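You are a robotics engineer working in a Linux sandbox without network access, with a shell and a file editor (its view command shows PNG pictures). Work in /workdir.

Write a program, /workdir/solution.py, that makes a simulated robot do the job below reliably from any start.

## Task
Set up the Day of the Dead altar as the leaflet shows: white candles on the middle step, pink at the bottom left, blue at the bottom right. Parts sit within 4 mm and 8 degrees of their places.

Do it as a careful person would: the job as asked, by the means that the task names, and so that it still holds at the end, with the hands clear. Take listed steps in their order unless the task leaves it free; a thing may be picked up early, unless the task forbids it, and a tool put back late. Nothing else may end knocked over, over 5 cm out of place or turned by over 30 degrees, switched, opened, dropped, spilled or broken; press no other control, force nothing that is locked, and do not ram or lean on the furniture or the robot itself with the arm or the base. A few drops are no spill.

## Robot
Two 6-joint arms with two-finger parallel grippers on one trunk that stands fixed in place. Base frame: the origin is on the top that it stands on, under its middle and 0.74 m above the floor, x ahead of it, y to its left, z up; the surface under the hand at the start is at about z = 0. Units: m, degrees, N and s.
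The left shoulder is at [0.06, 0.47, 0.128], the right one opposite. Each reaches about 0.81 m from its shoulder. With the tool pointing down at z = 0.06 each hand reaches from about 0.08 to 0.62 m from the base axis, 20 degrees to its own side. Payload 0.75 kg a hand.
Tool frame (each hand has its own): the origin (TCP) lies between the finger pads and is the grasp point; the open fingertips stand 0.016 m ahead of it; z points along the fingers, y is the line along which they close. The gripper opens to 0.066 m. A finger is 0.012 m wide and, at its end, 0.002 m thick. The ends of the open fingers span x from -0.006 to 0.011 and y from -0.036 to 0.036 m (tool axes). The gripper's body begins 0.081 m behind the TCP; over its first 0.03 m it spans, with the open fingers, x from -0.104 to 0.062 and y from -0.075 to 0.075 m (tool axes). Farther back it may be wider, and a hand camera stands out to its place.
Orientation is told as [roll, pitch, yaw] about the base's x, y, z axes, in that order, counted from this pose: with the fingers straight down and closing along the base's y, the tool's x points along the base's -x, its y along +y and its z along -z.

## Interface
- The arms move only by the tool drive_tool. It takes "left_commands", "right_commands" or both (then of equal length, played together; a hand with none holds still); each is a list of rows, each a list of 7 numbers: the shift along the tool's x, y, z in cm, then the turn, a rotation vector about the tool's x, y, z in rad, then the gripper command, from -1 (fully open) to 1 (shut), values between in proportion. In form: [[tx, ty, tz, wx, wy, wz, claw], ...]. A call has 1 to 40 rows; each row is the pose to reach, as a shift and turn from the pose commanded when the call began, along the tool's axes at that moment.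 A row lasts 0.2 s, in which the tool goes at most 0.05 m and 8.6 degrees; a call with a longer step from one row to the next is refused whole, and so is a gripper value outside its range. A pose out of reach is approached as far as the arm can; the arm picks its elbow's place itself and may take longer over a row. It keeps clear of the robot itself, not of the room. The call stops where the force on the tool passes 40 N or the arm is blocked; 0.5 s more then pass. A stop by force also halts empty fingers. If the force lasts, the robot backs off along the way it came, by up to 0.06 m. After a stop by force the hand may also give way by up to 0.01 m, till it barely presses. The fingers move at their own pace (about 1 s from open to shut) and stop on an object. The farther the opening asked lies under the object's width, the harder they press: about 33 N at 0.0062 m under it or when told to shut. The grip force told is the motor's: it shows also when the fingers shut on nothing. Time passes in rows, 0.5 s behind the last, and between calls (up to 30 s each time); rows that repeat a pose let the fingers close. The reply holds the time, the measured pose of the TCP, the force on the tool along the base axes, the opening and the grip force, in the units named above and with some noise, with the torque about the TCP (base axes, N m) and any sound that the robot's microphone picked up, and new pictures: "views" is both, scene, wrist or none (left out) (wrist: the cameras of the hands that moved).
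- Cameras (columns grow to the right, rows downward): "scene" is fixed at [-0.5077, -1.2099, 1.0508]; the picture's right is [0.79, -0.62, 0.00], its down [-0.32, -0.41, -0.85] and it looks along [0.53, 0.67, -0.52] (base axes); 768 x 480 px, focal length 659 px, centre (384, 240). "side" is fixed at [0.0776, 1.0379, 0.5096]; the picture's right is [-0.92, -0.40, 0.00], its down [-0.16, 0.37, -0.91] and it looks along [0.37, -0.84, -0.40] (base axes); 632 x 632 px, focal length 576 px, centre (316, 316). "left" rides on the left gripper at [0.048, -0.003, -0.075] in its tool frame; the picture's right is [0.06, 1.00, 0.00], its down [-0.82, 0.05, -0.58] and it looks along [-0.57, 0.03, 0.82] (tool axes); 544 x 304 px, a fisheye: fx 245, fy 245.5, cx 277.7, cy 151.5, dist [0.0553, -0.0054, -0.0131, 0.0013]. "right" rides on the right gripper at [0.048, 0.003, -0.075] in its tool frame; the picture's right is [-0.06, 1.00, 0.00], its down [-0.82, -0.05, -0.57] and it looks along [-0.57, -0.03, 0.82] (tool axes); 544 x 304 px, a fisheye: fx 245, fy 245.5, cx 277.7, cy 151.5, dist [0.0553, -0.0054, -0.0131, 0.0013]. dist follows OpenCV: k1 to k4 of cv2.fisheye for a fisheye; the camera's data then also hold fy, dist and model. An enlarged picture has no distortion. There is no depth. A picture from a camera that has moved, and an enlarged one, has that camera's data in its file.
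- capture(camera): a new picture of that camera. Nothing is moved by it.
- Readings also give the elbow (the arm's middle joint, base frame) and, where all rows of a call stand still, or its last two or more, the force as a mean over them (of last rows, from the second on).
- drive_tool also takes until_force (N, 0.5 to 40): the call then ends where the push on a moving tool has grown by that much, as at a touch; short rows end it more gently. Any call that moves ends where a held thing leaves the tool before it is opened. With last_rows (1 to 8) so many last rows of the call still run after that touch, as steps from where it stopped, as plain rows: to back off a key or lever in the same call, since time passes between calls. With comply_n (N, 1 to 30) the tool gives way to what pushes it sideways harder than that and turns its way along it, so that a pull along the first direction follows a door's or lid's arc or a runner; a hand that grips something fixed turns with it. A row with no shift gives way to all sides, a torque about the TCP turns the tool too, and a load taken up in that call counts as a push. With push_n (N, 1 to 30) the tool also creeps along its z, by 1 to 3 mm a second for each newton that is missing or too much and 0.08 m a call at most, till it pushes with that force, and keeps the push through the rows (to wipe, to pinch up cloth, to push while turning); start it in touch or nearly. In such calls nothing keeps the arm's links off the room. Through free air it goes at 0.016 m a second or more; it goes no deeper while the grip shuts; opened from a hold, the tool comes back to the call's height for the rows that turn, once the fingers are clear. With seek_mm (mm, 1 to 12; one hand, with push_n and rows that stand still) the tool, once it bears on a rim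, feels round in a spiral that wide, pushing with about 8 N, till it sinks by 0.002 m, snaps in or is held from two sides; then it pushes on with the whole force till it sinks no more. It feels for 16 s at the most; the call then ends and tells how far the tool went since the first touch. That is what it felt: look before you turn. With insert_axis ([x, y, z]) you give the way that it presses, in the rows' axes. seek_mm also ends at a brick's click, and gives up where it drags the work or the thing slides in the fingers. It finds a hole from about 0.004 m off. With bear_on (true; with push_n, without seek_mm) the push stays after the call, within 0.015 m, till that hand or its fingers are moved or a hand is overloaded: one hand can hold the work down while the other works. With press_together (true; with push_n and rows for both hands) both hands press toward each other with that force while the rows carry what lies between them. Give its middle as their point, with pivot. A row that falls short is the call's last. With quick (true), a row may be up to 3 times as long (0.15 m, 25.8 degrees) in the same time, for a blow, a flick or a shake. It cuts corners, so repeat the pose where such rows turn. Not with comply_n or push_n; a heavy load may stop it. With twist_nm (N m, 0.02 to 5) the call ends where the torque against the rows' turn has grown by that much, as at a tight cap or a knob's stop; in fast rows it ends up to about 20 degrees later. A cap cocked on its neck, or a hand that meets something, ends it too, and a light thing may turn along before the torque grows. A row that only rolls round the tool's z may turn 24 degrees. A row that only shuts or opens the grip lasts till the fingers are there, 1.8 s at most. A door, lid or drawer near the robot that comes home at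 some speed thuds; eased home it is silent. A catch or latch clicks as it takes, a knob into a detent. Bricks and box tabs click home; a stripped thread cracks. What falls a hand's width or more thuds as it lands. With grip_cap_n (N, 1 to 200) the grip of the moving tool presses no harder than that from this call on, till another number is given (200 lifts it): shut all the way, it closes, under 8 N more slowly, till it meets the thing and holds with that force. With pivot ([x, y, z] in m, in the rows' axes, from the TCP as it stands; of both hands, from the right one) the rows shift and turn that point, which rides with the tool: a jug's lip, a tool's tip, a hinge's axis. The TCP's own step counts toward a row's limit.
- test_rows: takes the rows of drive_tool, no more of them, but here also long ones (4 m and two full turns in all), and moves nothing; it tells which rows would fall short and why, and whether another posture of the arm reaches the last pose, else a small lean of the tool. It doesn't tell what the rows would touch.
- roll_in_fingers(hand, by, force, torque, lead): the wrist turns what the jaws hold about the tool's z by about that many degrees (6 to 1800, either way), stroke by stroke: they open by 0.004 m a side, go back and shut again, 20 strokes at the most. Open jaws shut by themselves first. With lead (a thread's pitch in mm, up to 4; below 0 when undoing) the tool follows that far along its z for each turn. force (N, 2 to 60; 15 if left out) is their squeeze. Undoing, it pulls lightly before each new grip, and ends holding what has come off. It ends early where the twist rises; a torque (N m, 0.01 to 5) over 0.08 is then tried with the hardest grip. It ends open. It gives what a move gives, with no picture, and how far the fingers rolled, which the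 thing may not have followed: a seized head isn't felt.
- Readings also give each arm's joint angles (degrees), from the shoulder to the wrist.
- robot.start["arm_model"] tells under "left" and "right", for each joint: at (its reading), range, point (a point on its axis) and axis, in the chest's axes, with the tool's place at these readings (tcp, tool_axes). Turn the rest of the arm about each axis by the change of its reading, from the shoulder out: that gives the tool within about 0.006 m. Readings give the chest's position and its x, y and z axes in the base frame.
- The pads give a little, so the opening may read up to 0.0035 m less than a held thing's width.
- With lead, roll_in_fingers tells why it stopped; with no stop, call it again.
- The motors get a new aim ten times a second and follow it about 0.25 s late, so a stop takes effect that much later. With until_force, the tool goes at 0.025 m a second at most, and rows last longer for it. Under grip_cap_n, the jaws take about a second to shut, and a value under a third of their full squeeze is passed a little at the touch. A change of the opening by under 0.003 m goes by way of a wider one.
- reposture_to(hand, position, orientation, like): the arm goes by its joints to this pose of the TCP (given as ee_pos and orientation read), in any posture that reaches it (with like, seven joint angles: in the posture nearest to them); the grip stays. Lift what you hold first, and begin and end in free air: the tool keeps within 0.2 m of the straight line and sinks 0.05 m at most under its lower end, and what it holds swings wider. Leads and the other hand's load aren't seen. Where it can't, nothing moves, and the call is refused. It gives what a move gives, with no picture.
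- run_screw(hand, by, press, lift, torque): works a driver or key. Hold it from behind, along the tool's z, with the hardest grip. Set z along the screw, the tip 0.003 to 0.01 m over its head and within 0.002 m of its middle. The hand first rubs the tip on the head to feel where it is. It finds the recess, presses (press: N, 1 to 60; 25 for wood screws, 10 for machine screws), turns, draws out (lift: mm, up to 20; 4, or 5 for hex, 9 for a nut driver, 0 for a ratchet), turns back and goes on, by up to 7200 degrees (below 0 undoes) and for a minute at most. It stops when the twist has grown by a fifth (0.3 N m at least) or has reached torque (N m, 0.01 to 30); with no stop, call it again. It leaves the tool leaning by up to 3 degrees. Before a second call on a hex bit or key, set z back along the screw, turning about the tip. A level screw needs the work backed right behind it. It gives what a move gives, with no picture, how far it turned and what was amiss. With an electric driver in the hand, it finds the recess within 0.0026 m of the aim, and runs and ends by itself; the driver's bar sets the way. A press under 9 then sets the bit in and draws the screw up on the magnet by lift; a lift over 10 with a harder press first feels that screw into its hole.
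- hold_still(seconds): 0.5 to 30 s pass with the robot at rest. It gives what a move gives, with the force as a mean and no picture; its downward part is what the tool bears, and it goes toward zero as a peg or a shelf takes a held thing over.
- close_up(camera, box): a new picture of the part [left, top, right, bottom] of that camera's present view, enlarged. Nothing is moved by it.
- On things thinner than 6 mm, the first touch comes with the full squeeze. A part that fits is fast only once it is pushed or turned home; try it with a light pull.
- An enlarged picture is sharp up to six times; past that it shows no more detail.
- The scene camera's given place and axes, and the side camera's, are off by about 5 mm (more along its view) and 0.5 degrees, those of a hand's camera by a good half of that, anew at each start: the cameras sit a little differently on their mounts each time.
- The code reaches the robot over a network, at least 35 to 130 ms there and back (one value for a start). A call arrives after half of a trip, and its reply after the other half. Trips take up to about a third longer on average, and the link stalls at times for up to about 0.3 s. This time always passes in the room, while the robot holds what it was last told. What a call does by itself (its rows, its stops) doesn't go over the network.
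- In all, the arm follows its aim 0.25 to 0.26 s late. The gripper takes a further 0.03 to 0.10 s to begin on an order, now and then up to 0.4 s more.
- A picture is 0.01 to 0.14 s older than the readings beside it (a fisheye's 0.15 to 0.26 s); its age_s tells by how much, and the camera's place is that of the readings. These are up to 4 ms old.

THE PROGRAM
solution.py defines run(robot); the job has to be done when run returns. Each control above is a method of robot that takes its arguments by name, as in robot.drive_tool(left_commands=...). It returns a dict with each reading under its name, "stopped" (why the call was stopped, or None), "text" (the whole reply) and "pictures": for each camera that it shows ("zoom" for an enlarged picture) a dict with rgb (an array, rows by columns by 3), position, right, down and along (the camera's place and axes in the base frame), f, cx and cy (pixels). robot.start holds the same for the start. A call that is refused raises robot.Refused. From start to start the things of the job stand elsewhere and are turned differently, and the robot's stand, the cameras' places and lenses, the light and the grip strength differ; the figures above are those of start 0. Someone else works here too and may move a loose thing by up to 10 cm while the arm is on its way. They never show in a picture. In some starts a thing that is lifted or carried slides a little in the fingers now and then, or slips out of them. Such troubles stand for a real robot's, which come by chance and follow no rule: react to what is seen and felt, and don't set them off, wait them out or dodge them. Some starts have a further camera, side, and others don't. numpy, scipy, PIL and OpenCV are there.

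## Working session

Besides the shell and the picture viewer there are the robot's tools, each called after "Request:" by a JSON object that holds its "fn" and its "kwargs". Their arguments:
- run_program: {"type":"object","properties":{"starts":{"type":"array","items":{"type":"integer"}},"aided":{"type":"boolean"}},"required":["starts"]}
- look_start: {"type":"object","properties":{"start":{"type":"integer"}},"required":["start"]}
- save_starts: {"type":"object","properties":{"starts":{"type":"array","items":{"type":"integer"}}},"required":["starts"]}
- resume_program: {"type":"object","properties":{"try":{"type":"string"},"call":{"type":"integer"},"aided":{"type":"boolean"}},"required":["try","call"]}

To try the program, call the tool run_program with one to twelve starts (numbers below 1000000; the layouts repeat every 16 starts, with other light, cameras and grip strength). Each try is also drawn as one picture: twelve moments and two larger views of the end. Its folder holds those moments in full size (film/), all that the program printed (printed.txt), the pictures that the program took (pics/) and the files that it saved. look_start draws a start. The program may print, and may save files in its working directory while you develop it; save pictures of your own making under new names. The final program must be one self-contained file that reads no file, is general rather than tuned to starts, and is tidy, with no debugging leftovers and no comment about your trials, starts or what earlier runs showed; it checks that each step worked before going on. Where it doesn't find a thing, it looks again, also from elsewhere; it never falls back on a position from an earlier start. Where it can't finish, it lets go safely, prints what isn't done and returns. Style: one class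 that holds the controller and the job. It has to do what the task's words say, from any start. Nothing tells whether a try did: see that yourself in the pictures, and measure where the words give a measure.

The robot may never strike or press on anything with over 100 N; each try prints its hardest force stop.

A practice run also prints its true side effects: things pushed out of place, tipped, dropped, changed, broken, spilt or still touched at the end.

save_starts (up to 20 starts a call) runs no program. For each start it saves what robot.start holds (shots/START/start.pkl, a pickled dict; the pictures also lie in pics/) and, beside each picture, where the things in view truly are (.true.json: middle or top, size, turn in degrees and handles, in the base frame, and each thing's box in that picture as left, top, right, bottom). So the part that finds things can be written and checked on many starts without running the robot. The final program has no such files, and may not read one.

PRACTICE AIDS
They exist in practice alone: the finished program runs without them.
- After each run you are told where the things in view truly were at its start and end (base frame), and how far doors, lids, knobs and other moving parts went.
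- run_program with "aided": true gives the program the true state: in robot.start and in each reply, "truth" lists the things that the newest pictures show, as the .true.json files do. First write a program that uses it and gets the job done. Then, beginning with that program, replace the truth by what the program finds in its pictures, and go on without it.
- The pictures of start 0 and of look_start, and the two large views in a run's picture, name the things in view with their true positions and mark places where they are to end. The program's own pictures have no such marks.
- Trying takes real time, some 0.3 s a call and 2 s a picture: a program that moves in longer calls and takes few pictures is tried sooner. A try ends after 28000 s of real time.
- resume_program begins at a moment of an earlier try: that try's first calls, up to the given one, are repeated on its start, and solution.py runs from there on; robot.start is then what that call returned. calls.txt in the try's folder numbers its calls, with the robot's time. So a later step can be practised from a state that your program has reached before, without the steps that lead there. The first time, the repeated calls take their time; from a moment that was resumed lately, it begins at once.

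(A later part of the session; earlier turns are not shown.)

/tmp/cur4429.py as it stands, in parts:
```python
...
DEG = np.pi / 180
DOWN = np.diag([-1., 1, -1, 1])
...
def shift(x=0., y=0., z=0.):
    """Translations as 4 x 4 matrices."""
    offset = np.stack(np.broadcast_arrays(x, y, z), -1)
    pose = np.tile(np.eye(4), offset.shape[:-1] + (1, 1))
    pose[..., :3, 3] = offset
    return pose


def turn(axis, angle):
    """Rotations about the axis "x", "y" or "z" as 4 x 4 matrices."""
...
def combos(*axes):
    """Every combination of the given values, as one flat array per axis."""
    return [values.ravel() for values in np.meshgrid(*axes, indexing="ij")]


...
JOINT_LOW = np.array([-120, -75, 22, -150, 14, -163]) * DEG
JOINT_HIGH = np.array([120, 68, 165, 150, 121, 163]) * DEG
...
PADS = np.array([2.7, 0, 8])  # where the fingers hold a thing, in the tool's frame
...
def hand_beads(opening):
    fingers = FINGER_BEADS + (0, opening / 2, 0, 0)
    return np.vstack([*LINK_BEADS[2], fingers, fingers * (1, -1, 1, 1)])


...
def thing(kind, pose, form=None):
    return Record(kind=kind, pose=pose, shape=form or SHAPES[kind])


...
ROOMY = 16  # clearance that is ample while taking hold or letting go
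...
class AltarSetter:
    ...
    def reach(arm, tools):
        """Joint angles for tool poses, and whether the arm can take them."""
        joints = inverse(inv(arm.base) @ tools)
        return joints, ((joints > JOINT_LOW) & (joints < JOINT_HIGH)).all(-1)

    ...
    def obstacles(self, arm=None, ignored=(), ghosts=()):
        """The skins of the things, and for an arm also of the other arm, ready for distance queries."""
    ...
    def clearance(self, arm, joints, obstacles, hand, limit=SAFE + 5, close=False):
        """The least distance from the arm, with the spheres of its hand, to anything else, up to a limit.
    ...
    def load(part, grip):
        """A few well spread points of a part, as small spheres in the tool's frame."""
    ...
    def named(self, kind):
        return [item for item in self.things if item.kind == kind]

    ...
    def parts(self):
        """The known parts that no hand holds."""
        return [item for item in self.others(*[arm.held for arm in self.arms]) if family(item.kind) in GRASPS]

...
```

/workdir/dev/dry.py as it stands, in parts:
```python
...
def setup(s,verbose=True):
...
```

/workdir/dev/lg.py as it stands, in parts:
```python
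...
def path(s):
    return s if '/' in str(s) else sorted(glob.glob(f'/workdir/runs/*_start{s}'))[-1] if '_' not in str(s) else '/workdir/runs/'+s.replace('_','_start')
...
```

```bash
cd /workdir/dev; cat src/p6_handling.py src/p7_job.py
```

```text
    # -------------------------------------------------------------- handling

    def post_watch(self, arm, part, task, tool, passing=()):
        """Takes the other hand out of an arm's way, to where its camera will see the part over its goal."""
        joints = self.reach(arm, np.array([*passing, *self.stages(tool, task.depth + HOVER)[[3, 0, 6]]]))[0]
        ghosts = [link for stage in [*np.linspace(joints[-4:][0], joints[-1], 5), *joints] for link in self.links(arm, stage, 40)]
        foot = part.shape.corners[part.shape.corners[:, 2] < 25]
        points = apply(shift(z=task.depth + np.array([10, 40])) @ task.goal, foot[::len(foot) // 4 + 1]).reshape(-1, 3)
        watcher = self.other(arm)
        watcher.opening = OPEN
        distances = np.add((230, 290, 360, 450), 90 * (part.kind == "arch"))
        self.travel(watcher, self.vantage(watcher, points, distances, 50, [(tool @ arm.mount)[:3, 3]], ghosts, part))

    def make_way(self, arm, tool):
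        """Travels to a tool pose, if need be after sending the other arm home. Tells whether it was sent."""
        with suppress(LookupError):
            self.travel(arm, self.reach(arm, tool)[0])
            return False
        self.travel(self.other(arm), HOME)
        self.travel(arm, self.reach(arm, tool)[0])
        return True

    def measure(self, arm, views):
        """Finds how a part sits in the fingers. Tells whether it is seen there."""
        part = arm.held
        part.pose = self.tool(arm) @ arm.grip
        before = arm.grip  #D
        quality = locate(views, part, self.others(part), (1.2, .4, 1.2, 1, 2.2, 1), self.tool(arm) @ shift(*PADS))
        self.log("  measure", quality, untwist(shift(*-PADS) @ inv(self.tool(arm)) @ part.pose @ inv(before) @ shift(*PADS)) / [1, 1, 1, DEG, DEG, DEG], part.info, views, part)  #D
        if quality > .45:
            arm.grip = inv(self.tool(arm)) @ part.pose
        return quality > .45

    def close_on(self, plan):
        """Goes in along the fingers and shuts them on a part."""
        arm, part, tool = plan.arm, plan.part, plan.part.pose @ inv(plan.grip)
        arm.play = plan.group.opening - plan.group.width
        self.glide(arm, tool @ shift(z=-BACK), tool)
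        self.log("  at grasp", untwist(inv(tool) @ self.tool(arm)) / [1, 1, 1, DEG, DEG, DEG])  #D
        self.set_jaws(arm, 0, grip_cap_n=4 if part.kind == "tamal" else 25)
        self.log("  width", arm.width, plan.group.width)  #D
        if arm.width < .7 or abs(arm.width + 2 - plan.group.width) > 7:
            self.let_go(arm)
            raise RuntimeError("the fingers missed the %s" % part.kind)
        arm.held, arm.held_width = part, arm.width
        arm.grip = inv(self.tool(arm)) @ part.pose
        arm.grip[1, 3] -= apply(arm.grip @ inv(plan.grip), PADS)[1]

    def let_go(self, arm):
        """Opens the fingers a little and backs off along them."""
        arm.held = None
        self.set_jaws(arm, min(arm.width + 1 + arm.play, OPEN))
        self.glide(arm, *self.stages(self.tool(arm), 0)[2:4])

    def pick_up(self, plan):
        """Goes to a part, makes sure that it and its neighbours are still there, and lifts it."""
        arm, part = plan.arm, plan.part
        arm.opening = plan.group.opening
        self.make_way(arm, self.stages(part.pose @ inv(plan.grip), 0)[3])
        expected, view = middle(part), self.look(arm)
        self.spot = expected
        gone = [item for item in self.parts() if norm(middle(item) - expected) < 160 and presence(view, item, self.others(item)) < .15]
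        self.things = self.others(*gone)
        if gone or not self.recheck(part, [view], "before grasp") or norm(middle(part) - expected) > 7:
            raise RuntimeError("things have been moved: " + str([(item.kind, middle(item)) for item in gone]))
        self.close_on(plan)
        self.glide(arm, *self.stages(self.tool(arm), RISE)[5:], pace=7)

    def hand_over(self, giver, task):
        """Passes a part to the other hand, which takes it as it suits the goal."""
        offer, plan = self.meeting(giver, task)
        taker = plan.arm
        self.travel(taker, HOME)
        self.travel(giver, offer)
        taker.opening = plan.group.opening
        self.travel(taker, self.reach(taker, plan.part.pose @ inv(plan.grip) @ shift(z=-BACK))[0])
        if not self.measure(giver, [self.look(arm) for arm in self.arms]):
            raise RuntimeError("the %s is not seen in the fingers" % task.kind)
        self.close_on(plan)
        self.let_go(giver)
        self.travel(giver, HOME)

    def best_setting(self, arm, task, like):
        """The tool pose, near another one, at which a hand best lets go of what it holds at a goal; None if it cannot."""
        poses, scores = self.settings(arm, arm.held, task, symmetries(arm.held.kind) @ inv(arm.grip), arm.width + arm.play)
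        scores -= 5 * norm((poses - like)[:, :3, :3], axis=(1, 2))
        return poses[scores.argmax()] if np.isfinite(scores.max()) else None

    def put_down(self, arm, task, tool):
        """Brings a part over a goal, corrects by what both hands' cameras see, and lowers it till it sits."""
        part, watcher, base = arm.held, self.other(arm), task.base and self.occupant(task.base)
        feet = np.array([(0, y, 0) for y in ((-120, 120) if part.kind == "arch" else [0])])
        aside = (base.pose - task.base.goal)[:2, 3] if base else (0, 0)
        rim = task.depth - (tool @ arm.grip - task.goal)[2, 3]
        self.make_way(arm, self.stages(tool, rim + HOVER)[6])
        if effort(self.joints(watcher) - HOME) < 30:
            self.post_watch(arm, part, task, tool)
        for attempt in range(4):
            if not self.measure(arm, [self.look(arm), self.look(watcher, NEAR)]) and task.kind:
                raise RuntimeError("the %s is not seen in the fingers" % task.kind)
            tool = self.best_setting(arm, task, tool)
            if tool is None:
                raise RuntimeError("the %s has turned in the fingers" % part.kind)
            seat = tool @ arm.grip
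            rim = task.depth - (seat - task.goal)[2, 3]
            self.glide(arm, shift(*aside, rim + HOVER) @ tool, shift(*aside, rim + 6) @ tool, pace=7)
            self.land(arm, apply(arm.grip, feet), apply(shift(*aside, rim) @ seat, feet), 1 if base else .6)
            height = (part.pose - seat)[2, 3]
            self.log("  dipped", height - rim, (apply(part.pose, feet) - apply(seat, feet)).ravel())  #D
            if rim > 5 and height < rim - 2:
                self.glide(arm, shift(z=-3) @ tool, pace=4)
                height = (part.pose - seat)[2, 3]
                self.log("  lowered", (apply(part.pose, feet) - apply(seat, feet)).ravel())  #D
            self.spot = seat[:3, 3]
            if height < max(2 + attempt, rim / 3):
                self.let_go(arm)
                if not self.recheck(part, [self.look(arm), self.look(watcher, NEAR)], "placed", task.goal):
                    raise RuntimeError("the %s did not stay" % part.kind)
                return
            self.glide(arm, *self.stages(tool, rim + HOVER)[5:], pace=7)
        raise RuntimeError("the %s does not go in" % part.kind)

    def move(self, plan, task):
        """Takes a part straight to a goal."""
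        arm, part = plan.arm, plan.part
        self.log("move", part.kind, arm.name, plan.score, middle(part), "to", task.goal[:3, 3], "tilt", np.arccos(-plan.grip[2, 2].clip(-1, 1)) / DEG, "open", plan.group.opening)  #D
        self.post_watch(arm, part, task, plan.place, self.stages(part.pose @ inv(plan.grip), RISE)[[3, 0, 6]])
        self.pick_up(plan)
        self.put_down(arm, task, plan.place @ plan.grip @ inv(arm.grip))

    def deliver(self, arm, task):
        """Puts what a hand holds at a goal, if its grip allows that. Tells whether it did."""
        tool = self.best_setting(arm, task, np.zeros((4, 4)))
        if tool is not None:
            self.log("deliver", arm.held.kind, arm.name, task.goal[:3, 3])  #D
            self.post_watch(arm, arm.held, task, tool, [self.tool(arm)])
            self.put_down(arm, task, tool)
        return tool is not None

    def parkings(self, part):
        """Goals for a part on free places of the table, those in front of the altar first."""
        places = np.insert(area((60, -420), (420, 460), 20).reshape(-1, 2), 2, 10, 1)
        room = np.minimum(self.obstacles(ignored=[part]).query(places)[0] - part.shape.radius, 60)
        worth = 6 * room - norm(places - self.altar.pose[:3, 3], axis=1)
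        covered = ground(self.others(part) + self.stand()[1:], places[:, :2]) > 0
        worth[(room < 10) | covered | ~self.on_table(places, 110)] = -np.inf
        for _ in range(8):
            place = places[worth.argmax()]
            for yaw in around(4)[:4 if family(part.kind) in SLENDER else 1] if np.isfinite(worth.max()) else ():
                yield Record(kind=None, goal=shift(*place[:2]) @ turn("z", yaw) @ rests(part.kind)[0], depth=3, base=None)
            worth[norm(places - place, axis=1) < 110] = -np.inf

    def park(self, part, task):
        """Moves a part to a place on the table from which it can be taken to its goal."""
        options = []
        for stop in self.parkings(part):
            plan = self.transfer(part, stop)
            if plan.direct:
                onward = self.transfer(thing(part.kind, stop.goal), task, POOR).score
                options.append((plan.score + onward, plan, stop))
                if onward > -35:
                    break
        if not options:
            raise RuntimeError("no place to put the %s down" % part.kind)
        self.move(*max(options, key=lambda option: option[0])[1:])

    # -------------------------------------------------------------- the job

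    def calibrate_arms(self):
        """Finds the altar, and from several views of it the true build of each arm."""
        for arm in self.arms:
            self.anchor(arm)
            self.glide(arm, shift(z=max(0, 340 - self.tool(arm)[2, 3])) @ self.tool(arm), pace=20)
        for arm in self.arms:
            self.travel(arm, HOME)
        for arm in self.arms:
            self.travel(arm, self.vantage(arm, np.array([[*MIDDLE, 0.]]), (410, 460, 520), 0))
            if self.altar is None:
                view, altar = self.picture(arm.name, WIDE), thing("altar", shift(MIDDLE[0] - 137, MIDDLE[1]))
                altar.pose = search([view], altar, scatter(altar, 220, 10, range(-20, 21, 5)), 9)
                self.altar, self.things = altar, [altar]
            views = [self.look(arm, rough=True)]
            for slope in (20, 45, 30, 45):
                eyes = [view.pose[:3, 3] for view in views]
                views.append(self.look_from(arm, self.vantage(arm, middle(self.altar)[None] + 20 * UP, (370, 420), slope, eyes), NEAR, True))
            self.views += views
            self.views += self.scan(arm)
        self.recentre()

    def scan(self, arm):
        """Views of an arm's half of the table."""
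        views = []
        for x, y in ((120, 60), (100, 280), (300, 520), (330, 290), (560, 480), (620, 250), (620, 20)):
            views.append(self.look_from(arm, self.vantage(arm, np.array([[x, y * arm.side, 1.]]), (410, 460, 520, 600), 0)))
        self.travel(arm, HOME)
        return views

    def take_stock(self):
        for view in self.views:
            self.aim_view(view)
            self.balance(view)
        self.find_table()
        for kind, count in STOCK.items():
            if kind == "leaflet":
                self.find_leaflet()
            else:
                self.seek(kind, count, self.views)
        self.floor = 0

    def parts(self):
        """The known parts that no hand holds."""
        return [item for item in self.others(*[arm.held for arm in self.arms]) if family(item.kind) in GRASPS]

    def recheck(self, item, views, word="recheck", pose=None):
        """Refits a thing that should show in the views, and forgets it if it is not there. Tells whether it is."""
        item.pose = before = item.pose if pose is None else pose
        standing = item.pose[2, 2] > .99 and item.pose[2, 3] < 3
        spread = (1.5, 1.5, .3, .2, .2, 2) if standing else (1.5, 1.5, 1.5, 1.5, 1.5, 2)
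        quality = locate(views, item, self.others(item), spread, shift(*middle(item)))
        self.log("  " + word, quality, middle(item) - apply(before, item.shape.centre), untwist(item.pose @ inv(before))[3:] / DEG, item.info, item.kind, views, item)  #D
        if quality < .35:
            self.things = self.others(item)
        return not quality < .35

    def occupant(self, task):
        """The part that is at a task's goal or nearly so."""
        return next((part for part in self.parts()
                     if part.kind == task.kind and norm(middle(part) - apply(task.goal, part.shape.centre)) < 40), None)

    def done(self, task):
        """Whether a task's part sits in its place; the first tries are held to a finer measure than the job asks."""
        part = self.occupant(task)
        if part is None:
            return False
        offset = middle(part) - apply(task.goal, part.shape.centre)
        turned = (inv(task.goal) @ part.pose).diagonal()
        angle = np.arccos(min(turned[2], 1) if part.kind in ROUND and part.kind != "ring" else
                          min(np.abs(turned[2 * (part.kind == "ring"):]))) / DEG
        if task.tries in (1, 2) and not task.settled:
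            task.settled = norm(offset) < 3.2 and offset[2] < 1.6 + task.depth / 20 and angle < 5
            return task.settled
        return norm(offset) < 4 and angle < 8

    def review(self, spot):
        """Looks at a place from several sides, and brings what is known of the things around it up to date."""
        views, free = [], sorted((arm for arm in self.arms if not arm.held), key=lambda arm: -arm.side * spot[1])
        for arm in free:
            arm.opening = OPEN
            self.travel(arm, HOME)
        for arm, slopes in zip(free[:1] + free[-1:], ((10, 45), (45,))):
            for slope in slopes:
                with suppress(LookupError):
                    eyes = [view.pose[:3, 3] for view in views]
                    views.append(self.look_from(arm, self.vantage(arm, spot[None], (340, 400, 480), slope, eyes)))
            self.travel(arm, HOME)
        for item in self.supports()[1:] + self.parts():
            if norm(middle(item) - spot) < 250:
                self.recheck(item, self.best_views(views, item))
        self.restock(views, spot[:2] - 260, spot[:2] + 260)

    def missing(self):
        return {kind: count - len(self.named(kind)) for kind, count in STOCK.items()
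                if kind != "leaflet" and len(self.named(kind)) < count}

    def restock(self, views, *region):
        for kind, count in self.missing().items():
            self.seek(kind, count, views, *region, anyhow=True)

    def search_table(self):
        """Looks over the whole table for the things that are missing."""
        views = [view for arm in self.arms if not arm.held for view in self.scan(arm)]
        self.restock(views)

    def clear_back(self):
        """Brings forward the parts that would be hard to get at once the altar is set."""
        dressing = [thing(task.kind, task.goal) for task in self.tasks]
        for part in [item for item in self.parts() if family(item.kind) not in HOLES]:
            last = max(index for index, task in enumerate(self.tasks) if task.kind == part.kind)
            now, later = (max(np.max(self.ease(arm, part.pose @ group.tools, obstacles, group.opening, RISE) - group.cost)
                              for arm in self.arms for group in self.grasps(part.kind, 8))
                          for obstacles in [self.obstacles(ignored=[part], ghosts=ghosts) for ghosts in ([], dressing[:last])])
            if later < now - 1: self.log("back", part.kind, middle(part), now, later)  #D
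            if later < now - 5:
                self.attempt(self.park, part, self.tasks[last])

    def advance(self, task):
        """Does what a task needs next."""
        arm = next((arm for arm in self.arms if arm.held), None)
        if arm:
            wanted = arm.held.kind == task.kind and task.tries % 4
            if wanted and self.deliver(arm, task):
                return
            if wanted and family(task.kind) in DETOUR:
                return self.hand_over(arm, task)
            return self.set_aside(arm)
        for above in self.tasks:
            if above.base is task and self.occupant(above):
                return self.park(self.occupant(above), above)
        used = [self.occupant(other) for other in self.tasks if other is not task]
        parts = [self.occupant(task)] if self.occupant(task) else [part for part in self.others(*used) if part.kind == task.kind]
        if not parts:
            task.tries += 2
            return self.search_table()
        plans = [self.transfer(part, task, DETOUR.get(family(task.kind), -30 * task.tries)) for part in parts]
        plan = max(plans, key=lambda plan: plan.score)
        if np.isinf(plan.score):
            self.spot = middle(parts[0])
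            raise RuntimeError("the %s is out of reach" % task.kind)
        if plan.direct:
            self.move(plan, task)
        elif family(task.kind) in DETOUR:
            self.log("move", plan.part.kind, plan.arm.name, plan.score, middle(plan.part), "by the other hand")  #D
            self.travel(self.other(plan.arm), HOME)
            self.pick_up(plan)
            self.hand_over(plan.arm, task)
        else:
            self.park(plan.part, task)

    def set_aside(self, arm):
        """Puts what a hand holds down on the table."""
        if not any(self.deliver(arm, stop) for stop in self.parkings(arm.held)):
            raise RuntimeError("no place to put the %s down" % arm.held.kind)

    def attempt(self, action, *arguments):
        """Does an action; if that goes wrong, looks at the place where it did."""
        self.spot = None
        try:
            action(*arguments)
        except (RuntimeError, LookupError, self.robot.Refused) as trouble:
            self.log("TROUBLE", repr(trouble))  #D
            with suppress(RuntimeError, LookupError, self.robot.Refused):
                if self.spot is not None:
                    self.review(np.append(self.spot[:2], 20))
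                else:
                    for arm in self.arms:
                        if not arm.held:
                            self.travel(arm, HOME)

    def work(self):
        self.calibrate_arms()
        for kind, base, spot, depth in LEAFLET:
            base = base and self.tasks[base]
            goal = (base.goal if base else self.altar.pose) @ shift(*spot)
            self.tasks.append(Record(kind=kind, base=base, goal=goal, depth=depth, tries=0, settled=False))
        self.take_stock()
        self.log("CHECKPOINT")  #D
        self.carry_on()

    def next_task(self):
        return next((task for task in self.tasks
                     if not self.done(task) and task.tries < 9 and (not task.base or self.done(task.base))), None)

    def carry_on(self):
        if not self.tasks[0].tries:
            self.clear_back()
        while task := self.next_task():
            self.log("CHECKPOINT")  #D
            self.whim = min(task.tries, 3)
            task.tries += 1
            self.attempt(self.advance, task)
            if not self.next_task():
                self.log("CHECKPOINT", "final")  #D
                self.attempt(self.review, middle(self.altar) + 50 * UP)
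        self.log("UNDONE", [task.kind for task in self.tasks if not self.done(task)])  #D
```

```bash
cd /workdir/dev; cat dry.py why.py all.sh flt.sh dv.py sn.py st.py tr.py
```

```text
# kinematic dry run: python dry.py layouts...
import dv
from dv import *
def setup(s,verbose=True):
    A=world(s); A.floor=0; A.views=[]; A.rows=0; A.pics=0
    class Refused(Exception): pass
    def note(A,*a):
        if verbose and a[0].split()[0] in('move','deliver','TROUBLE','UNDONE','back','route'): print('%4.0f %5.0f'%(time.process_time(),A.rows*.2),*['%.1f'%x if isinstance(x,float) else np.round(x) if isinstance(x,np.ndarray) else x for x in a],flush=True)
    A.robot=Record(Refused=Refused,note=note)
    for arm in A.arms: arm.reading=arm.aim=HOME-arm.offsets; arm.lead=np.zeros(6); arm.command=arm.aim; arm.width=66; arm.held=None; arm.opening=66; arm.play=16
    def sync():
        for a in A.arms:
            if a.held: a.held.pose=A.tool(a)@a.grip
    def drive(arm,commands,**o):
        c=np.vstack([arm.command,commands]); st=untwist(inv(forward(c[:-1]))@forward(c[1:]))
        if norm(st[:,:3],axis=1).max()>50 or norm(st[:,3:],axis=1).max()>8.6*DEG: print('LONG ROW',norm(st[:,:3],axis=1).max(),norm(st[:,3:],axis=1).max()/DEG)
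        A.rows+=len(commands)+3; arm.command=commands[-1]; arm.reading=arm.aim; arm.width=arm.opening or arm.want; sync()
    A.drive=drive
    co=A.close_on
    def close_on(plan): plan.arm.want=plan.group.width-1; co(plan); plan.arm.fresh=plan.part.pose[2,3]<10
    A.close_on=close_on
    def look(*a,**k): A.pics+=1; return Record(pose=A.tool(a[0])@a[0].mount)
    A.look=look; A.best_views=lambda v,i:v
    def land(arm,points,places,tol): A.glide(arm,shift(z=-9)@A.tool(arm)); A.rows+=15
    A.land=land
    def loc(views,item,others,spread,pivot):
        item.info=0
        for arm in A.arms:
            if arm.held is item and arm.fresh and item.kind=='marigold' and os.environ.get('TURN'): arm.fresh=False; item.pose=pivot@shift(-2.5,0,-5)@turn('y',12*DEG)@inv(pivot)@item.pose
        return 1.
    dv.locate=loc; dv.presence=lambda *a:1
    for kind, base, spot, depth in LEAFLET:
        base = base and A.tasks[base]
        A.tasks.append(Record(kind=kind, base=base, goal=(base.goal if base else A.altar.pose) @ shift(*spot), depth=depth, tries=0, settled=False))
    return A
if __name__=='__main__':
    for s in sys.argv[1:]:
        print('=====',s); setup(int(s)).carry_on()
import sys; sys.path.insert(0,'/workdir/dev')
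from dry import *
A=setup(int(sys.argv[1])); p=max(A.named(sys.argv[2]),key=lambda t:middle(t)[0]); print(p.pose)
print([(t.kind,middle(t).round()) for t in A.things if norm(middle(t)-middle(p))<330])
ob=A.obstacles(ignored=[p])
for arm in A.arms:
  for g in A.grasps(p.kind,8):
    T=(p.pose@g.tools).reshape(-1,4,4); J=A.reach(arm,A.stages(T,RISE))[0]
    sp=np.minimum(J-JOINT_LOW,JOINT_HIGH-J)/DEG
    C=np.array([A.clearance(arm,j,ob,hand_beads(g.opening),ROOMY,close=True) for j in J])
    v=np.minimum(sp.min((0,2))-4,C.min(0)-2)
    for i in np.argsort(-v)[:2]: print(arm.name,T[i,:3,2],'spare',sp[:,i].min(0).round(),'clear',C[:,i].round())
cd /workdir/dev
(for s in 16 17 18 19 20 21 22 23; do timeout 100 python dry.py $s; done > /tmp/d1.txt 2>&1) &
for s in 24 25 26 27 28 29 30 31; do timeout 100 python dry.py $s; done > /tmp/d2.txt 2>&1; wait; sh flt.sh
cat /tmp/d1.txt /tmp/d2.txt | grep -v "move [a-z ]* -\(1[0-9]\|2[0-7]\)\.[0-9] .* to .*[0-9][0-9]\.\] tilt\|route [a-z]* [0-9][0-9] \|deliver cross" | uniq -f 2 | cut -c1-130
import glob,time,sys,os
os.environ.setdefault('OMP_NUM_THREADS','1'); os.environ.setdefault('OPENBLAS_NUM_THREADS','1')
_src=''.join(open(f).read() for f in sorted(glob.glob('/workdir/dev/src/p*.py')))
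_fn='/tmp/cur%d.py'%os.getpid(); open(_fn,'w').write(_src)
exec(compile(_src,_fn,'exec'))
import pickle
import lg
from mont import mont
np.set_printoptions(precision=2,suppress=True,linewidth=220)
cv2.setNumThreads(1)
TRUTH=pickle.load(open('/workdir/dev/truth.pkl','rb'))
def draw(view,things,only=None,z=1):
    im=cv2.resize(view.rgb,None,fx=z,fy=z,interpolation=cv2.INTER_CUBIC)
    for t in only or things:
        for u in (outline(view,t,[o for o in things if o is not t])[1]+.5)*z: im[int(u[1]),int(u[0])]=(255,0,0) if t.kind not in('vase','plate') else (255,255,0)
    return im
def frames_of(s):
    L=lg.load(s); A=AltarSetter(Record(start=L[0][2])); out=[]
    for n,kw,r in L[1:]:
        if 'left_ee_pos' in r: last=r
        if n in('close_up','capture'): out.append((kw['camera'],list(r['pictures'].values())[0],last))
    return A,out
def cal(s):
    pose,arms,cams,V=pickle.load(open(f'/tmp/cal{s}.pkl','rb'))
    A=AltarSetter(Record(start=pickle.load(open(f'/workdir/shots/{int(s)%16}/start.pkl','rb'))))
    for a,b in zip(A.arms,arms): vars(a).update(vars(b))
    for k in cams: vars(A.cameras[k]).update(vars(cams[k]))
    A.altar=thing('altar',pose); A.things=[A.altar]
    for v in V.values(): A.aim_view(v); A.balance(v)
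    A.views=[V[i] for i in sorted(V)]
    return A
NM={'wooden cross':'cross','clay candlestick':'candlestick','altar candle':'candle','bud vase':'vase','paper marigold':'marigold','cane arch':'arch','vine ring':'ring','gourd bowl':'bowl','clay saucer':'plate'}
def world(s):
    A=cal(s); A.find_table(); A.things+=[thing(k,p) for k,p in pickle.load(open(f'/tmp/things{s}.pkl','rb'))[1:]]
    return A
def label(v,things,robot,A,D):
    px=lattice(v,4); d=rays(v,px.reshape(-1,2)); e=v.pose[:3,3]; lab=np.where(A.on_table(floor_spots(v,d),20),0,999); dep=np.full(len(d),np.inf); names={0:('table',0)}
    for i,t in enumerate(things+robot):
        z,c=cast([t],e,d); m=z<dep; dep[m]=z[m]; lab[m]=(i+1)*20+c[m]
        if t.kind not in('link','finger','mast','pedestal'):
            for k in set(c[m]): names[(i+1)*20+k]=(t.kind,int(k))
    lab=lab.reshape(px.shape[:2]).astype('f4'); ok=cv2.morphologyEx(lab,cv2.MORPH_GRADIENT,cv2.getStructuringElement(cv2.MORPH_CROSS,(3,3)))==0
    T=(log_colour(sample(v.rgb,px))-v.white)@TONES
    for k,n in names.items():
        x=T[ok&(lab==k)]; D.setdefault(n,[]).append(x[np.random.permutation(len(x))[:150]])
def gmm(x,k):
    x=x[np.random.permutation(len(x))[:8000]]; o=np.array_split(x[x[:,0].argsort()],k); m=np.array([np.median(a,0) for a in o]); s=np.array([a.std(0) for a in o]); w=np.ones(k)/k
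    for _ in range(40):
        d=(((x[:,None]-m)/s)**2).sum(2); p=w*(1+d/8)**-5.5/s.prod(1); r=p/(p.sum(1,keepdims=True)+.5); u=r*11/(8+d); w=r.sum(0)/r.sum()
        m=u.T@x/u.sum(0)[:,None]; s=np.sqrt((u[...,None]*(x[:,None]-m)**2).sum(0)/r.sum(0)[:,None])
    return ' | '.join('%.2f %s %s'%a for a in zip(w,m,s))
def show_colours(D):
    ims=[]
    for n,x in sorted(D.items(),key=lambda a:a[0][1]):
        x=np.vstack(x)
        if len(x)<30: continue
        print(n,len(x),gmm(x,2)); im=np.full((200,400,3),255,'u1'); im[100]=200; im[:,100]=200; im[:,200]=0; im[:,300]=200; im[-1]=0; im[:,-1]=0
        c=np.clip(np.exp(x@inv(TONES)+5.4)-10,0,255)
        im[np.clip(100-x[:,2]*80,0,199).astype(int),np.clip(100+x[:,1]*100,0,199).astype(int)]=c
        im[np.clip(20-x[:,0]*60,0,199).astype(int),np.clip(300+(x[:,2] if n[1] in(1,2,5,6,7) else x[:,1])*100,200,399).astype(int)]=c
        cv2.putText(im,str(n),(2,12),0,.45,(0,0,0)); ims.append(im)
    mont(ims,4,'/tmp/a.png')
def crop(view,item,things,size=500,pad=1.15,box=None,over=True):
    px=project(view,apply(item.pose,item.shape.corners if box is None else box))[0]; c=(px.min(0)+px.max(0))/2; h=(px.max(0)-px.min(0)).max()/2*pad; z=size/2/h
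    M=np.array([[z,0,size/2-z*c[0]],[0,z,size/2-z*c[1]]]); im=cv2.warpAffine(view.rgb,M,(size,size),flags=cv2.INTER_CUBIC)
    if over:
        for u in outline(view,item,[o for o in things if o is not item])[1]@M[:,:2].T+M[:,2]: cv2.circle(im,tuple(int(round(a)) for a in u),1,(255,0,255) if item.kind not in('vase','plate','pink candle') else (255,255,0),-1)
    return im
def true_things(s):
    out=[]
    for t in TRUTH[int(s)%16]:
        k=NM[t['name']]; out.append((k,np.array(t['centre'])*1000))
    return out
def at(A,c,r=70,n=3,size=400):
    it=thing('x',shift(*c),shape(solid(ball(0,r),WHITE))); ims=[]
    for v in A.best_views(A.views,thing('x',shift(*c),SHAPES['vase']))[::-1][:n]:
        px=project(v,apply(it.pose,it.shape.corners))[0]; c0=(px.min(0)+px.max(0))/2; h=(px.max(0)-px.min(0)).max()/2; z=size/2/h
        M=np.array([[z,0,size/2-z*c0[0]],[0,z,size/2-z*c0[1]]]); im=cv2.warpAffine(v.rgb,M,(size,size),flags=cv2.INTER_CUBIC)
        for t in A.things:
            for u in outline(v,t,A.others(t))[1]@M[:,:2].T+M[:,2]: cv2.circle(im,tuple(int(round(a)) for a in u),1,(255,0,255),-1)
        ims.append(im)
    return ims+[np.zeros((size,size,3),'u1')]*(n-len(ims))
class _U(pickle.Unpickler):
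    def persistent_load(self,k): return SHAPES[k]
def snaps(run):
    f=open(lg.path(run)+'/snap.pkl','rb'); S=[]
    while True:
        try: S.append(_U(f).load())
        except EOFError: return S
_logs={}
def revive(run,S):
    if run not in _logs: _logs.clear(); _logs[run]=lg.load(run,False)
    L=_logs[run]; A=AltarSetter(Record(start=pickle.load(open('/workdir/shots/0/start.pkl','rb'))))
    for a,b in zip(A.arms,S['arms']): vars(a).update(b)
    A.things,A.altar,A.table,A.floor=S['things'],S['altar'],S['table'],0
    for v in S['views']:
        v.rgb=cv2.GaussianBlur(cv2.imdecode(list(L[v.n][2]['pictures'].values())[0]['rgb'],1),(0,0),.6); p=v.pose; A.aim_view(v); v.pose=p
    return A,S['views'],S['part']
def snap(run,n,k=-1): return revive(run,[S for S in snaps(run) if S['n']==n][k])
from dv import *
ims=[]
for a in sys.argv[1:]:
    run,n,*m=a.split(':'); A,V,p=snap(run,int(n))
    ims+=[draw(v,A.things) if m or p is None else crop(v,p,A.things,400,1.6) for v in V]
mont(ims,min(4,len(ims)),'/tmp/a.png',(440,440))
import sys,re,glob,numpy as np
np.set_printoptions(precision=1,suppress=True,linewidth=220)
D={}
for f in sorted(sum([glob.glob(f'/workdir/runs/{r}_start*/notes.txt') for r in sys.argv[1:]],[])):
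    kind=None
    for l in open(f):
        m=re.match(r'\d+ \d+ move (?:\w+ )?(\w+) (left|right)',l)
        if m: kind=m.group(1); first=True
        m=re.match(r'\d+ \d+ +(before grasp|measure|placed|width|at grasp) (.*)',l)
        if m:
            x=[float(a) for a in re.findall(r'-?\d+\.?\d*|nan',m.group(2))]; k=m.group(1)
            if k=='measure': k+='' if first else '2'; first=False
            D.setdefault(kind,{}).setdefault(k,[]).append(x)
for kind,d in D.items():
    g=lambda k:np.array(d.get(k,[[0]*7])); q=lambda k:'%d/%d'%(np.nanmin(g(k)[:,0])*100,np.nanmedian(g(k)[:,0])*100)
    print(kind,len(g('width')),'q',q('before grasp'),q('measure'),q('placed'),'w',g('width')[:,0].min(),g('width')[:,0].max(),'pre',abs(g('before grasp')[:,1:4]).max(0),'inhand',abs(g('measure')[:,1:7]).max(0),'placed z',np.percentile(g('placed')[:,3],[0,50,100]),'xy/tilt',abs(g('placed')[:,[1,2,4,5]]).max(0))
# true changes of things through an aided run
import sys,lg,numpy as np
np.set_printoptions(precision=0,suppress=True)
for run in sys.argv[1:]:
    L=lg.load(run,False); known=[]; print('==',run)
    for i,(n,kw,r) in enumerate(L):
        if 'left_ee_pos' in r: hands=np.array([r['left_ee_pos'],r['right_ee_pos']])*1000
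        if i and n!='close_up': continue
        for t in r.get('truth') or []:
            c=np.array(t['centre'])*1000
            if not any(k==t['name'] and np.linalg.norm(c-p)<2.5 for k,p in known):
                d=np.linalg.norm(hands-c,axis=1).min()
                if i and c[2]<45 and (i>62 or t['name'] in [k for k,p in known[:16]]): print(i,t['name'],c,'tilt',t.get('tilt'),'hand %.0f'%d)
                elif i and t['name'] not in [k for k,p in known]: print(i,'new',t['name'],c,t.get('size'))
                known.append((t['name'],c))
```

```bash
cd /workdir/dev; ls /tmp/cal*.pkl /tmp/things*.pkl | wc -l; python why.py 27 tamal; df -h /workdir /tmp | head; du -sh /workdir/runs
```

```text
32
[[  1.     0.05   0.   602.9 ]
 [ -0.05   1.     0.    -3.9 ]
 [ -0.    -0.     1.    -0.69]
 [  0.     0.     0.     1.  ]]
[('altar', array([369.,  70.,  47.])), ('block', array([ 446., -236.,   17.])), ('cross', array([ 487., -236.,   82.])), ('blue candle', array([ 412., -210.,   53.])), ('white candle', array([ 413., -160.,   53.])), ('white candle', array([ 411., -260.,   53.])), ('marigold', array([ 603., -220.,   13.])), ('tamal', array([603.,  -4.,  11.]))]
left [-0.04 -0.77 -0.64] spare [ 90.  -9. -11. 104.  44.  93.] clear [-5.  1. 10. 16. -5. 12. 16.]
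left [-0.04 -0.87 -0.5 ] spare [ 92. -12. -11.  92.  47.  86.] clear [-8.  3.  4. 16.  3.  9. 16.]
left [ 0.13 -0.87 -0.47] spare [90.  0. 14. 80. 36. 46.] clear [-1.  3.  0.  0.  6.  6.  4.]
left [ 0.18 -0.78 -0.6 ] spare [88.  2. 10. 96. 33. 61.] clear [-2. -3. -8.  4.  1.  3.  7.]
left [ 0.5  -0.02 -0.87] spare [ 72.  -5. -11. 129.  40. 117.] clear [-15.  -9.  -6.  15.  -8.   2.  14.]
left [ 0.17 -0.01 -0.98] spare [ 76.  -3. -11. 144.  25.  23.] clear [-16.  -7.  -6.  -0.  -5.  -5.  -2.]
left [ 0.49 -0.32 -0.81] spare [ 77.  -3. -11. 143.  34. 114.] clear [-10. -11.  -6.  16.  -7.   7.  16.]
left [ 0.64 -0.16 -0.75] spare [ 72.  -2. -11. 121.  36. 101.] clear [-13. -13.  -7.  12. -11.  -7.   8.]
left [ 0.44  0.23 -0.87] spare [ 69.  -5. -11. 121.  27.  88.] clear [-14. -14. -14.  -6. -13. -10.  -6.]
left [ 0.57  0.29 -0.77] spare [ 66.  -7. -11. 111.  29.  84.] clear [-16. -14. -13. -10. -15. -12.  -5.]
left [ 0.63  0.18 -0.76] spare [ 67.  -7. -11. 112.  37.  78.] clear [-16. -16. -11.  -7. -15. -13.  -6.]
left [-0.73 -0.48 -0.49] spare [ 92. -12. -11.  92.   3.  46.] clear [-16. -16. -15. -15. -17. -17. -13.]
left [ 0.54 -0.35 -0.77] spare [ 76.   6.   9. 139.  24. 146.] clear [ -6. -11.  -8.  13.  -1.   3.  10.]
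left [ 0.42 -0.27 -0.87] spare [ 77.  -5. -11. 145.  47. 152.] clear [-6. -9. -0. 16. -8.  6. 16.]
left [ 0.47 -0.46 -0.75] spare [ 80.   8.  14. 145.  21. 153.] clear [  2.  -8. -11.  12.   3.   6.  10.]
left [ 0.34 -0.4  -0.85] spare [ 80.  -5. -11. 144.  47. 154.] clear [-1.  2.  4. 16.  0.  9. 16.]
right [ 0.03  0.64 -0.77] spare [ 88.  -6. -11. 116.  42. 104.] clear [-13. -11.  -4.  16.  -4.  10.  16.]
right [ 0.02  0.5  -0.87] spare [ 86.  -4. -11. 126.  36.  36.] clear [-14.  -2.  14.  16.   1.   9.  16.]
right [ 0.25  0.75 -0.61] spare [88.  9. 22. 95. 25. 61.] clear [-12. -13. -12.   4.  -7.  -2.   4.]
right [ 0.16  0.63 -0.76] spare [ 87.  -6. -11. 118.  44.  93.] clear [-4. -3.  3. 16. -2. 15. 16.]
right [ 0.5  -0.02 -0.87] spare [ 71.  -4. -11. 126.  37. 112.] clear [-15.  -9.  -6.  14.  -8.   1.  12.]
right [ 0.17 -0.01 -0.98] spare [ 76.  -3. -11. 143.  24.  28.] clear [-15.  -5.  -6.   1.  -4.  -4.  -0.]
right [ 0.51  0.27 -0.81] spare [ 76.  -0. -11. 138.  35. 106.] clear [-10.  -9.  -6.  16.  -9.   8.  16.]
right [ 0.51  0.13 -0.85] spare [ 74.  -4. -11. 133.  45. 110.] clear [-14.  -7.  -3.  16. -11.   5.  16.]
right [ 0.44  0.23 -0.87] spare [ 76.  -4. -11. 141.  46. 145.] clear [ -8. -10.  -0.  16.  -9.   7.  16.]
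right [ 0.3   0.16 -0.94] spare [ 77.  -3. -11. 145.  36. 148.] clear [-13. -11.  -4.  11.  -8.  -0.   7.]
right [ 0.23  0.3  -0.93] spare [ 81.  -3. -11. 145.  38. 149.] clear [-10.  -9.  10.  16.  -6.  10.  16.]
right [ 0.37  0.36 -0.85] spare [ 80.  -4. -11. 148.  43. 148.] clear [ 1. -2.  1. 16.  0. 11. 16.]
right [ 0.54 -0.35 -0.77] spare [ 66.  -6. -11. 110.  26.  80.] clear [-17. -15. -16.  -5. -15. -11.  -7.]
right [ 0.29 -0.19 -0.94] spare [ 73.  -3. -11. 130.  22.  86.] clear [-17. -15.  -6.  -1. -13. -10.  -7.]
right [ 0.5  -0.14 -0.85] spare [ 70.  -5. -11. 121.  32.  79.] clear [-15. -15. -12.  -4. -11.  -4.  -6.]
right [ 0.61 -0.24 -0.75] spare [ 66.  -6. -11. 110.  33.  74.] clear [-15. -17. -12.  -6. -17. -11.  -5.]
Filesystem      Size  Used Avail Use% Mounted on
/dev/vda        252G  3.3G   78G   4% /
/dev/vda        252G  3.3G   78G   4% /
1.3G	/workdir/runs
```

```bash
cd /workdir/dev; cat t1.py t2.py t4.py q1.py lg.py; ls /workdir/shots/11/pics
```

```text
from dv import *
import dv
def calib(s,verbose=True):
    A,F=frames_of(s); V={}; Q=[]
    f0=dv.fit
    def f(*a,**k):
        r=f0(*a,**k); f.q=r[0]; return r
    dv.fit=f
    def mk(i): A.read(F[i][2]); V[i]=A.make_view(*F[i][:2]); return V[i]
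    t=time.time()
    v=mk(4); a=A.altar=thing('altar',shift(MIDDLE[0]-137,MIDDLE[1])); a.pose=search([v],a,scatter(a,220,10,range(-20,21,5)),9); A.things.append(A.altar)
    for i in [4,12,13,14,15,16,24,25,26,27,1,3]:
        if i==1: A.recentre()
        f.q=0; ok=A.register(mk(i),True); Q.append(f.q)
    for i in [5,6,7,8,9,10,11,17,18,19,20,21,22,23]: f.q=0; A.register(mk(i)); Q.append(f.q)
    mk(0); mk(2)
    for v in V.values(): A.aim_view(v); A.balance(v)
    dv.fit=f0
    if verbose:
        print(s,'%.1fs'%(time.time()-t),(np.array(Q)*100).astype(int))
        for a in A.arms: print('    ',a.offsets/DEG,(a.errors*ARM_DOUBT)[6:9],a.errors[9:11]*.4,a.errors[12:15]*3,a.errors[15:]*.35)
    return A,V
if __name__=='__main__':
    for s in sys.argv[1:]: A,V=calib(s)
    mont([draw(V[i],A.things) for i in (4,12,1,3,8,20)],3,'/tmp/a.png',(544,544))
from t1 import *
for s in sys.argv[1:]:
    A,V=calib(s,False)
    for v in V.values(): v.robot=None
    pickle.dump((A.altar.pose,A.arms,A.cameras,V),open(f'/tmp/cal{s}.pkl','wb')); print(s,untwist(A.altar.pose)[[0,1,5]]/[1,1,DEG],[len(a.sightings) for a in A.arms],A.arms[0].base[1,3]-470)
from dv import *
ims=[]
for s in sys.argv[2:]:
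    A=cal(s); t0=time.time(); out=[]; A.find_table()
    for kind,n in [('block',1),('rack',1),('arch',1),('leaflet',1),('cross',1),('pink candle',1),('blue candle',1),('white candle',2),('plate',1),('bowl',1),('vase',2),('ring',1),('marigold',2),('tamal',1),('candlestick',4)]:
        t=time.time(); f=A.seek(kind,n,A.views) if kind!='leaflet' else A.find_leaflet()
        e=[]
        for it in f:
            c=apply(it.pose,it.shape.centre); d=[np.array(t['centre'])*1000-c for t in TRUTH[int(s)%16] if NM[t['name']]==kind.split()[-1]]
            if d: e.append(int(min(map(norm,d))))
        out.append('%s %s%s%s'%(kind[:4],' '.join('%02.0f'%(a*100)+('|' if i==n-1 else '') for i,a in enumerate(A.info[:n+1]) if i>=n-1),' ERR%s'%e if e and max(e)>9 else '',' MISSING' if len(f)<n else '')) if (len(f)<n or (e and max(e)>9) or min(i.quality for i in f)<.55) else 0
    print(s,A.table.half.round(),'%.0fs'%(time.time()-t0),'; '.join(out))
    pickle.dump([(t.kind,t.pose) for t in A.things],open(f'/tmp/things{s}.pkl','wb'))
    ims+=[draw(A.views[i],A.things) for i in (9,11,2)]
mont(ims[:6],3,sys.argv[1],(544,544))
# refit the recorded snaps: wide fits from the pose before the fit
from dv import *
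import re
kinds=sys.argv[2:]; R={}
for run in [p.split('/')[-1].replace('start','') for p in sorted(glob.glob('/workdir/runs/%s_start*'%sys.argv[1]))]:
    last=None
    for S in snaps(run):
        w=S['words'][0].strip(); first=w!=last; last=w
        if S['part'] is None or family(S['part'].kind) not in kinds or not first: continue
        A,V,p=revive(run,S); x=np.array([float(a) for a in re.findall(r'-?\d+\.?\d*',S['words'][2])])
        if w=='measure':
            arm=[a for a in A.arms if a.held is p][0]; piv=A.tool(arm)@shift(*PADS)
            p.pose=p0=piv@inv(twist(x*[1,1,1,DEG,DEG,DEG]))@inv(piv)@p.pose
            out=[]
            for sp,rc in(((1,.5,1,1.5,1.5,1.5),(3,1.5,1)),((3,1,3,3,6,3),(8,4,2,1))):
                p.pose=p0; q=fit(V,p,A.others(p),sp,rc,piv)[0]; out+=[q,*untwist(inv(piv)@p.pose@inv(p0)@piv)/[1,1,1,DEG,DEG,DEG]]
            print(run,S['n'],p.kind,w,np.array(out[:7]),np.array(out[7:]))
        elif w=='placed':
            goals=[]
            for t in A.tasks: A.aim_task(t)
            g=min([t.goal for t in A.tasks if t.kind==p.kind],key=lambda g:norm((g-p.pose)[:3,3]))
            if norm((g-p.pose)[:3,3])>40: continue
            p.pose=g; q=fit(V,p,A.others(p),(2,2,2,2,2,3),(5,2.5,1.2))[0]
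            print(run,S['n'],p.kind,'   '+w,'%.2f'%q,middle(p)-apply(g,p.shape.centre),p.pose[:2,2]/DEG)
import pickle,cv2,glob,numpy as np
from mont import mont
def path(s):
    return s if '/' in str(s) else sorted(glob.glob(f'/workdir/runs/*_start{s}'))[-1] if '_' not in str(s) else '/workdir/runs/'+s.replace('_','_start')
def load(s,decode=True):
    L=[]; f=open(path(s)+'/log.pkl','rb')
    while True:
        try: e=pickle.load(f)
        except Exception: break
        if decode:
            for p in (e[2].get('pictures') or {}).values(): p['rgb']=cv2.imdecode(p['rgb'],1)
        L.append(e)
    return L
def pics(L): return [(i,kw['camera'],list(r['pictures'].values())[0]) for i,(n,kw,r) in enumerate(L) if n in('close_up','capture') and 'pictures' in r]
000_left.json
000_left.png
000_left.true.json
000_right.json
000_right.png
000_right.true.json
000_scene.json
000_scene.png
000_scene.true.json
000_side.json
000_side.png
000_side.true.json
```

View /workdir/shots/11/pics/000_scene.png

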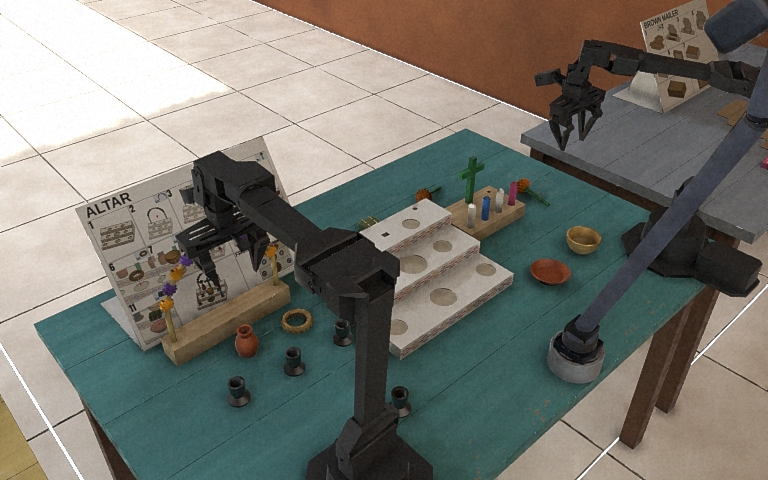

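```bash
cd /workdir/dev; python - <<'E'
import pickle,numpy as np
s=pickle.load(open('/workdir/shots/11/start.pkl','rb'))
m=s['arm_model']['left']
print(m)
E
```

```text
{'at': [-0.13, -3.89, 0.0, 91.1, 0.05, 93.68, -0.22], 'range': [[-175.0, 175.0], [-104.0, 70.0], [0.0, 0.0], [2.0, 178.0], [-175.0, 175.0], [-105.0, 126.0], [-175.0, 175.0]], 'point': [[0.06, 0.47, -0.048], [0.06, 0.47, 0.0], [0.06, 0.47, 0.0], [0.0991, 0.4701, 0.3034], [0.2988, 0.4705, 0.3131], [0.3987, 0.4708, 0.318], [0.3971, 0.4707, 0.2133]], 'axis': [[0.0, 0.0, -1.0], [-0.0023, 1.0, 0.0], [0.0, 0.0, 0.0], [-0.0023, 1.0, 0.0], [-0.9988, -0.0023, -0.0487], [-0.0023, 1.0, -0.0008], [0.0156, 0.0009, 0.9999]], 'slides': [False, False, False, False, False, False, False], 'tcp': [0.3957, 0.4706, 0.1183], 'tool_axes': [[-0.9999, 0.0007, 0.0148], [0.0007, 1.0, -0.0009], [-0.0148, -0.0009, -0.9999]]}
```

```bash
cd /workdir/dev; cat > /tmp/w.py <<'E'
import sys; sys.path.insert(0,'/workdir/dev')
from dry import *
A=setup(27); p=A.named('tamal')[0]
yaw,slant,tilt=combos(range(0,360,10),(-20,-10,0,10,20),range(-80,81,4))
T=p.pose@shift(0,0,14)@turn('z',yaw*DEG)@turn('x',slant*DEG)@turn('y',tilt*DEG)@DOWN@shift(-PADS[0],0,6-16)
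for name,ob in (('start',A.obstacles(ignored=[p])),('end',A.obstacles(ignored=A.parts(),ghosts=[thing(t.kind,t.goal) for t in A.tasks]))):
  for arm in A.arms:
    J=A.reach(arm,np.array([shift(z=z)@T for z in (0,25,50,80)]))[0]
    sp=(np.minimum(J-JOINT_LOW,JOINT_HIGH-J)/DEG).min((0,2)); ok=np.flatnonzero(sp>2)
    C=np.array([A.clearance(arm,j[ok],ob,hand_beads(66),ROOMY,close=True) for j in J])
    for i in np.argsort(-C.min(0))[:6]: k=ok[i]; print(name,arm.name,yaw[k],slant[k],tilt[k],T[k,:3,2],'spare %.0f'%sp[k],C[:,i].round())
E
python /tmp/w.py
```

```text
start left 290 -10 -60 [ 0.17 -0.85 -0.49] spare 3 [ 3.  4. 16. 16.]
start left 330 -10 -40 [ 0.47 -0.46 -0.75] spare 8 [ 2.  3.  6. 16.]
start left 300 -10 -48 [ 0.24 -0.71 -0.66] spare 4 [ 2. 11. 16. 16.]
start left 320 -10 -40 [ 0.38 -0.53 -0.75] spare 2 [ 2. 14. 16. 16.]
start left 310 -10 -44 [ 0.32 -0.63 -0.71] spare 6 [-1. 13. 16. 16.]
start left 300 -10 -52 [ 0.27 -0.75 -0.61] spare 7 [-1.  5. 16. 16.]
start right 50 10 -40 [ 0.34  0.56 -0.76] spare 4 [ 2. 16. 16. 16.]
start right 40 10 -40 [ 0.43  0.49 -0.76] spare 10 [ 2.  8. 11. 16.]
start right 60 10 -44 [ 0.27  0.65 -0.71] spare 6 [ 1. 13. 16. 16.]
start right 60 10 -48 [ 0.3   0.69 -0.66] spare 9 [-2.  8. 16. 16.]
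start right 30 10 -40 [ 0.51  0.41 -0.76] spare 11 [-2. -2.  0. 16.]
start right 50 10 -44 [ 0.38  0.59 -0.71] spare 11 [-3. 12. 16. 16.]
end left 280 10 -68 [ 0.18 -0.91 -0.37] spare 3 [-15. -10. -10. -13.]
end left 290 -10 -68 [ 0.21 -0.9  -0.37] spare 4 [-15. -14. -13. -16.]
end left 280 10 -64 [ 0.19 -0.88 -0.43] spare 4 [-15. -15. -16. -17.]
end left 290 -10 -64 [ 0.19 -0.88 -0.43] spare 4 [-15. -15. -16. -17.]
end left 290 -10 -60 [ 0.17 -0.85 -0.49] spare 3 [-16. -17. -19. -14.]
end left 280 20 -68 [ 0.25 -0.9  -0.35] spare 5 [-18. -17. -16. -19.]
end right 90 -10 -60 [ 0.13  0.86 -0.49] spare 2 [ 3.  3.  5. 16.]
end right 90 -10 -56 [ 0.14  0.82 -0.55] spare 2 [ 3.  3.  8. 16.]
end right 50 10 -40 [ 0.34  0.56 -0.76] spare 4 [ 2. 16. 16. 16.]
end right 70 10 -52 [ 0.2   0.77 -0.61] spare 6 [ 2.  7. 12. 12.]
end right 40 10 -40 [ 0.43  0.49 -0.76] spare 10 [ 2.  8.  9. 15.]
end right 60 10 -44 [ 0.27  0.65 -0.71] spare 6 [ 1. 13. 15. 10.]
```

```bash
cd /workdir/dev; sed -i 's/range(0,360,10),(-20,-10,0,10,20),range(-80,81,4)/range(0,360,5),(0,),range(-80,81,2)/' /tmp/w.py; python /tmp/w.py
```

```text
start left 285 0 -56 [ 0.18 -0.81 -0.56] spare 2 [ 0.  0. 13. 16.]
start left 285 0 -58 [ 0.18 -0.83 -0.53] spare 3 [ 0. -0. 10. 16.]
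start left 285 0 -60 [ 0.18 -0.85 -0.5 ] spare 3 [-1. -0.  8. 16.]
start left 285 0 -62 [ 0.19 -0.86 -0.47] spare 3 [-1. -1.  6. 16.]
start left 290 0 -50 [ 0.23 -0.73 -0.64] spare 4 [-3. -1. 16. 16.]
start left 110 0 48 [ 0.22 -0.71 -0.67] spare 4 [-4. -1. 16. 16.]
start right 70 0 -44 [ 0.27  0.64 -0.72] spare 3 [-5.  3. 16. 16.]
start right 255 0 46 [ 0.22  0.68 -0.7 ] spare 5 [-5. -1. 16. 16.]
start right 30 0 -40 [ 0.57  0.29 -0.77] spare 5 [-5. -6. -1. 16.]
start right 70 0 -46 [ 0.28  0.66 -0.7 ] spare 7 [-6.  1. 16. 16.]
start right 35 0 -40 [ 0.54  0.34 -0.77] spare 8 [-6. -2.  2. 16.]
start right 75 0 -48 [ 0.23  0.71 -0.67] spare 6 [-6.  0. 16. 16.]
end left 285 0 -68 [ 0.2  -0.91 -0.37] spare 3 [-14. -13. -12. -15.]
end left 285 0 -66 [ 0.19 -0.89 -0.41] spare 3 [-14. -14. -13. -16.]
end left 285 0 -64 [ 0.19 -0.88 -0.44] spare 4 [-16. -16. -17. -17.]
end left 285 0 -70 [ 0.2  -0.92 -0.34] spare 3 [-19. -11. -11. -14.]
end left 285 0 -62 [ 0.19 -0.86 -0.47] spare 3 [-17. -18. -20. -16.]
end left 285 0 -60 [ 0.18 -0.85 -0.5 ] spare 3 [-18. -19. -22. -15.]
end right 80 0 -52 [ 0.17  0.77 -0.62] spare 4 [ 0.  2. 12. 12.]
end right 80 0 -54 [ 0.18  0.79 -0.59] spare 4 [-0.  1. 12. 12.]
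end right 80 0 -56 [ 0.18  0.81 -0.56] spare 5 [-1. -0. 13. 13.]
end right 80 0 -58 [ 0.19  0.83 -0.53] spare 5 [-1. -1. 11. 13.]
end right 80 0 -60 [ 0.19  0.84 -0.5 ] spare 6 [-2. -2. 10. 14.]
end right 80 0 -62 [ 0.19  0.86 -0.47] spare 6 [-1. -2.  7. 14.]
```

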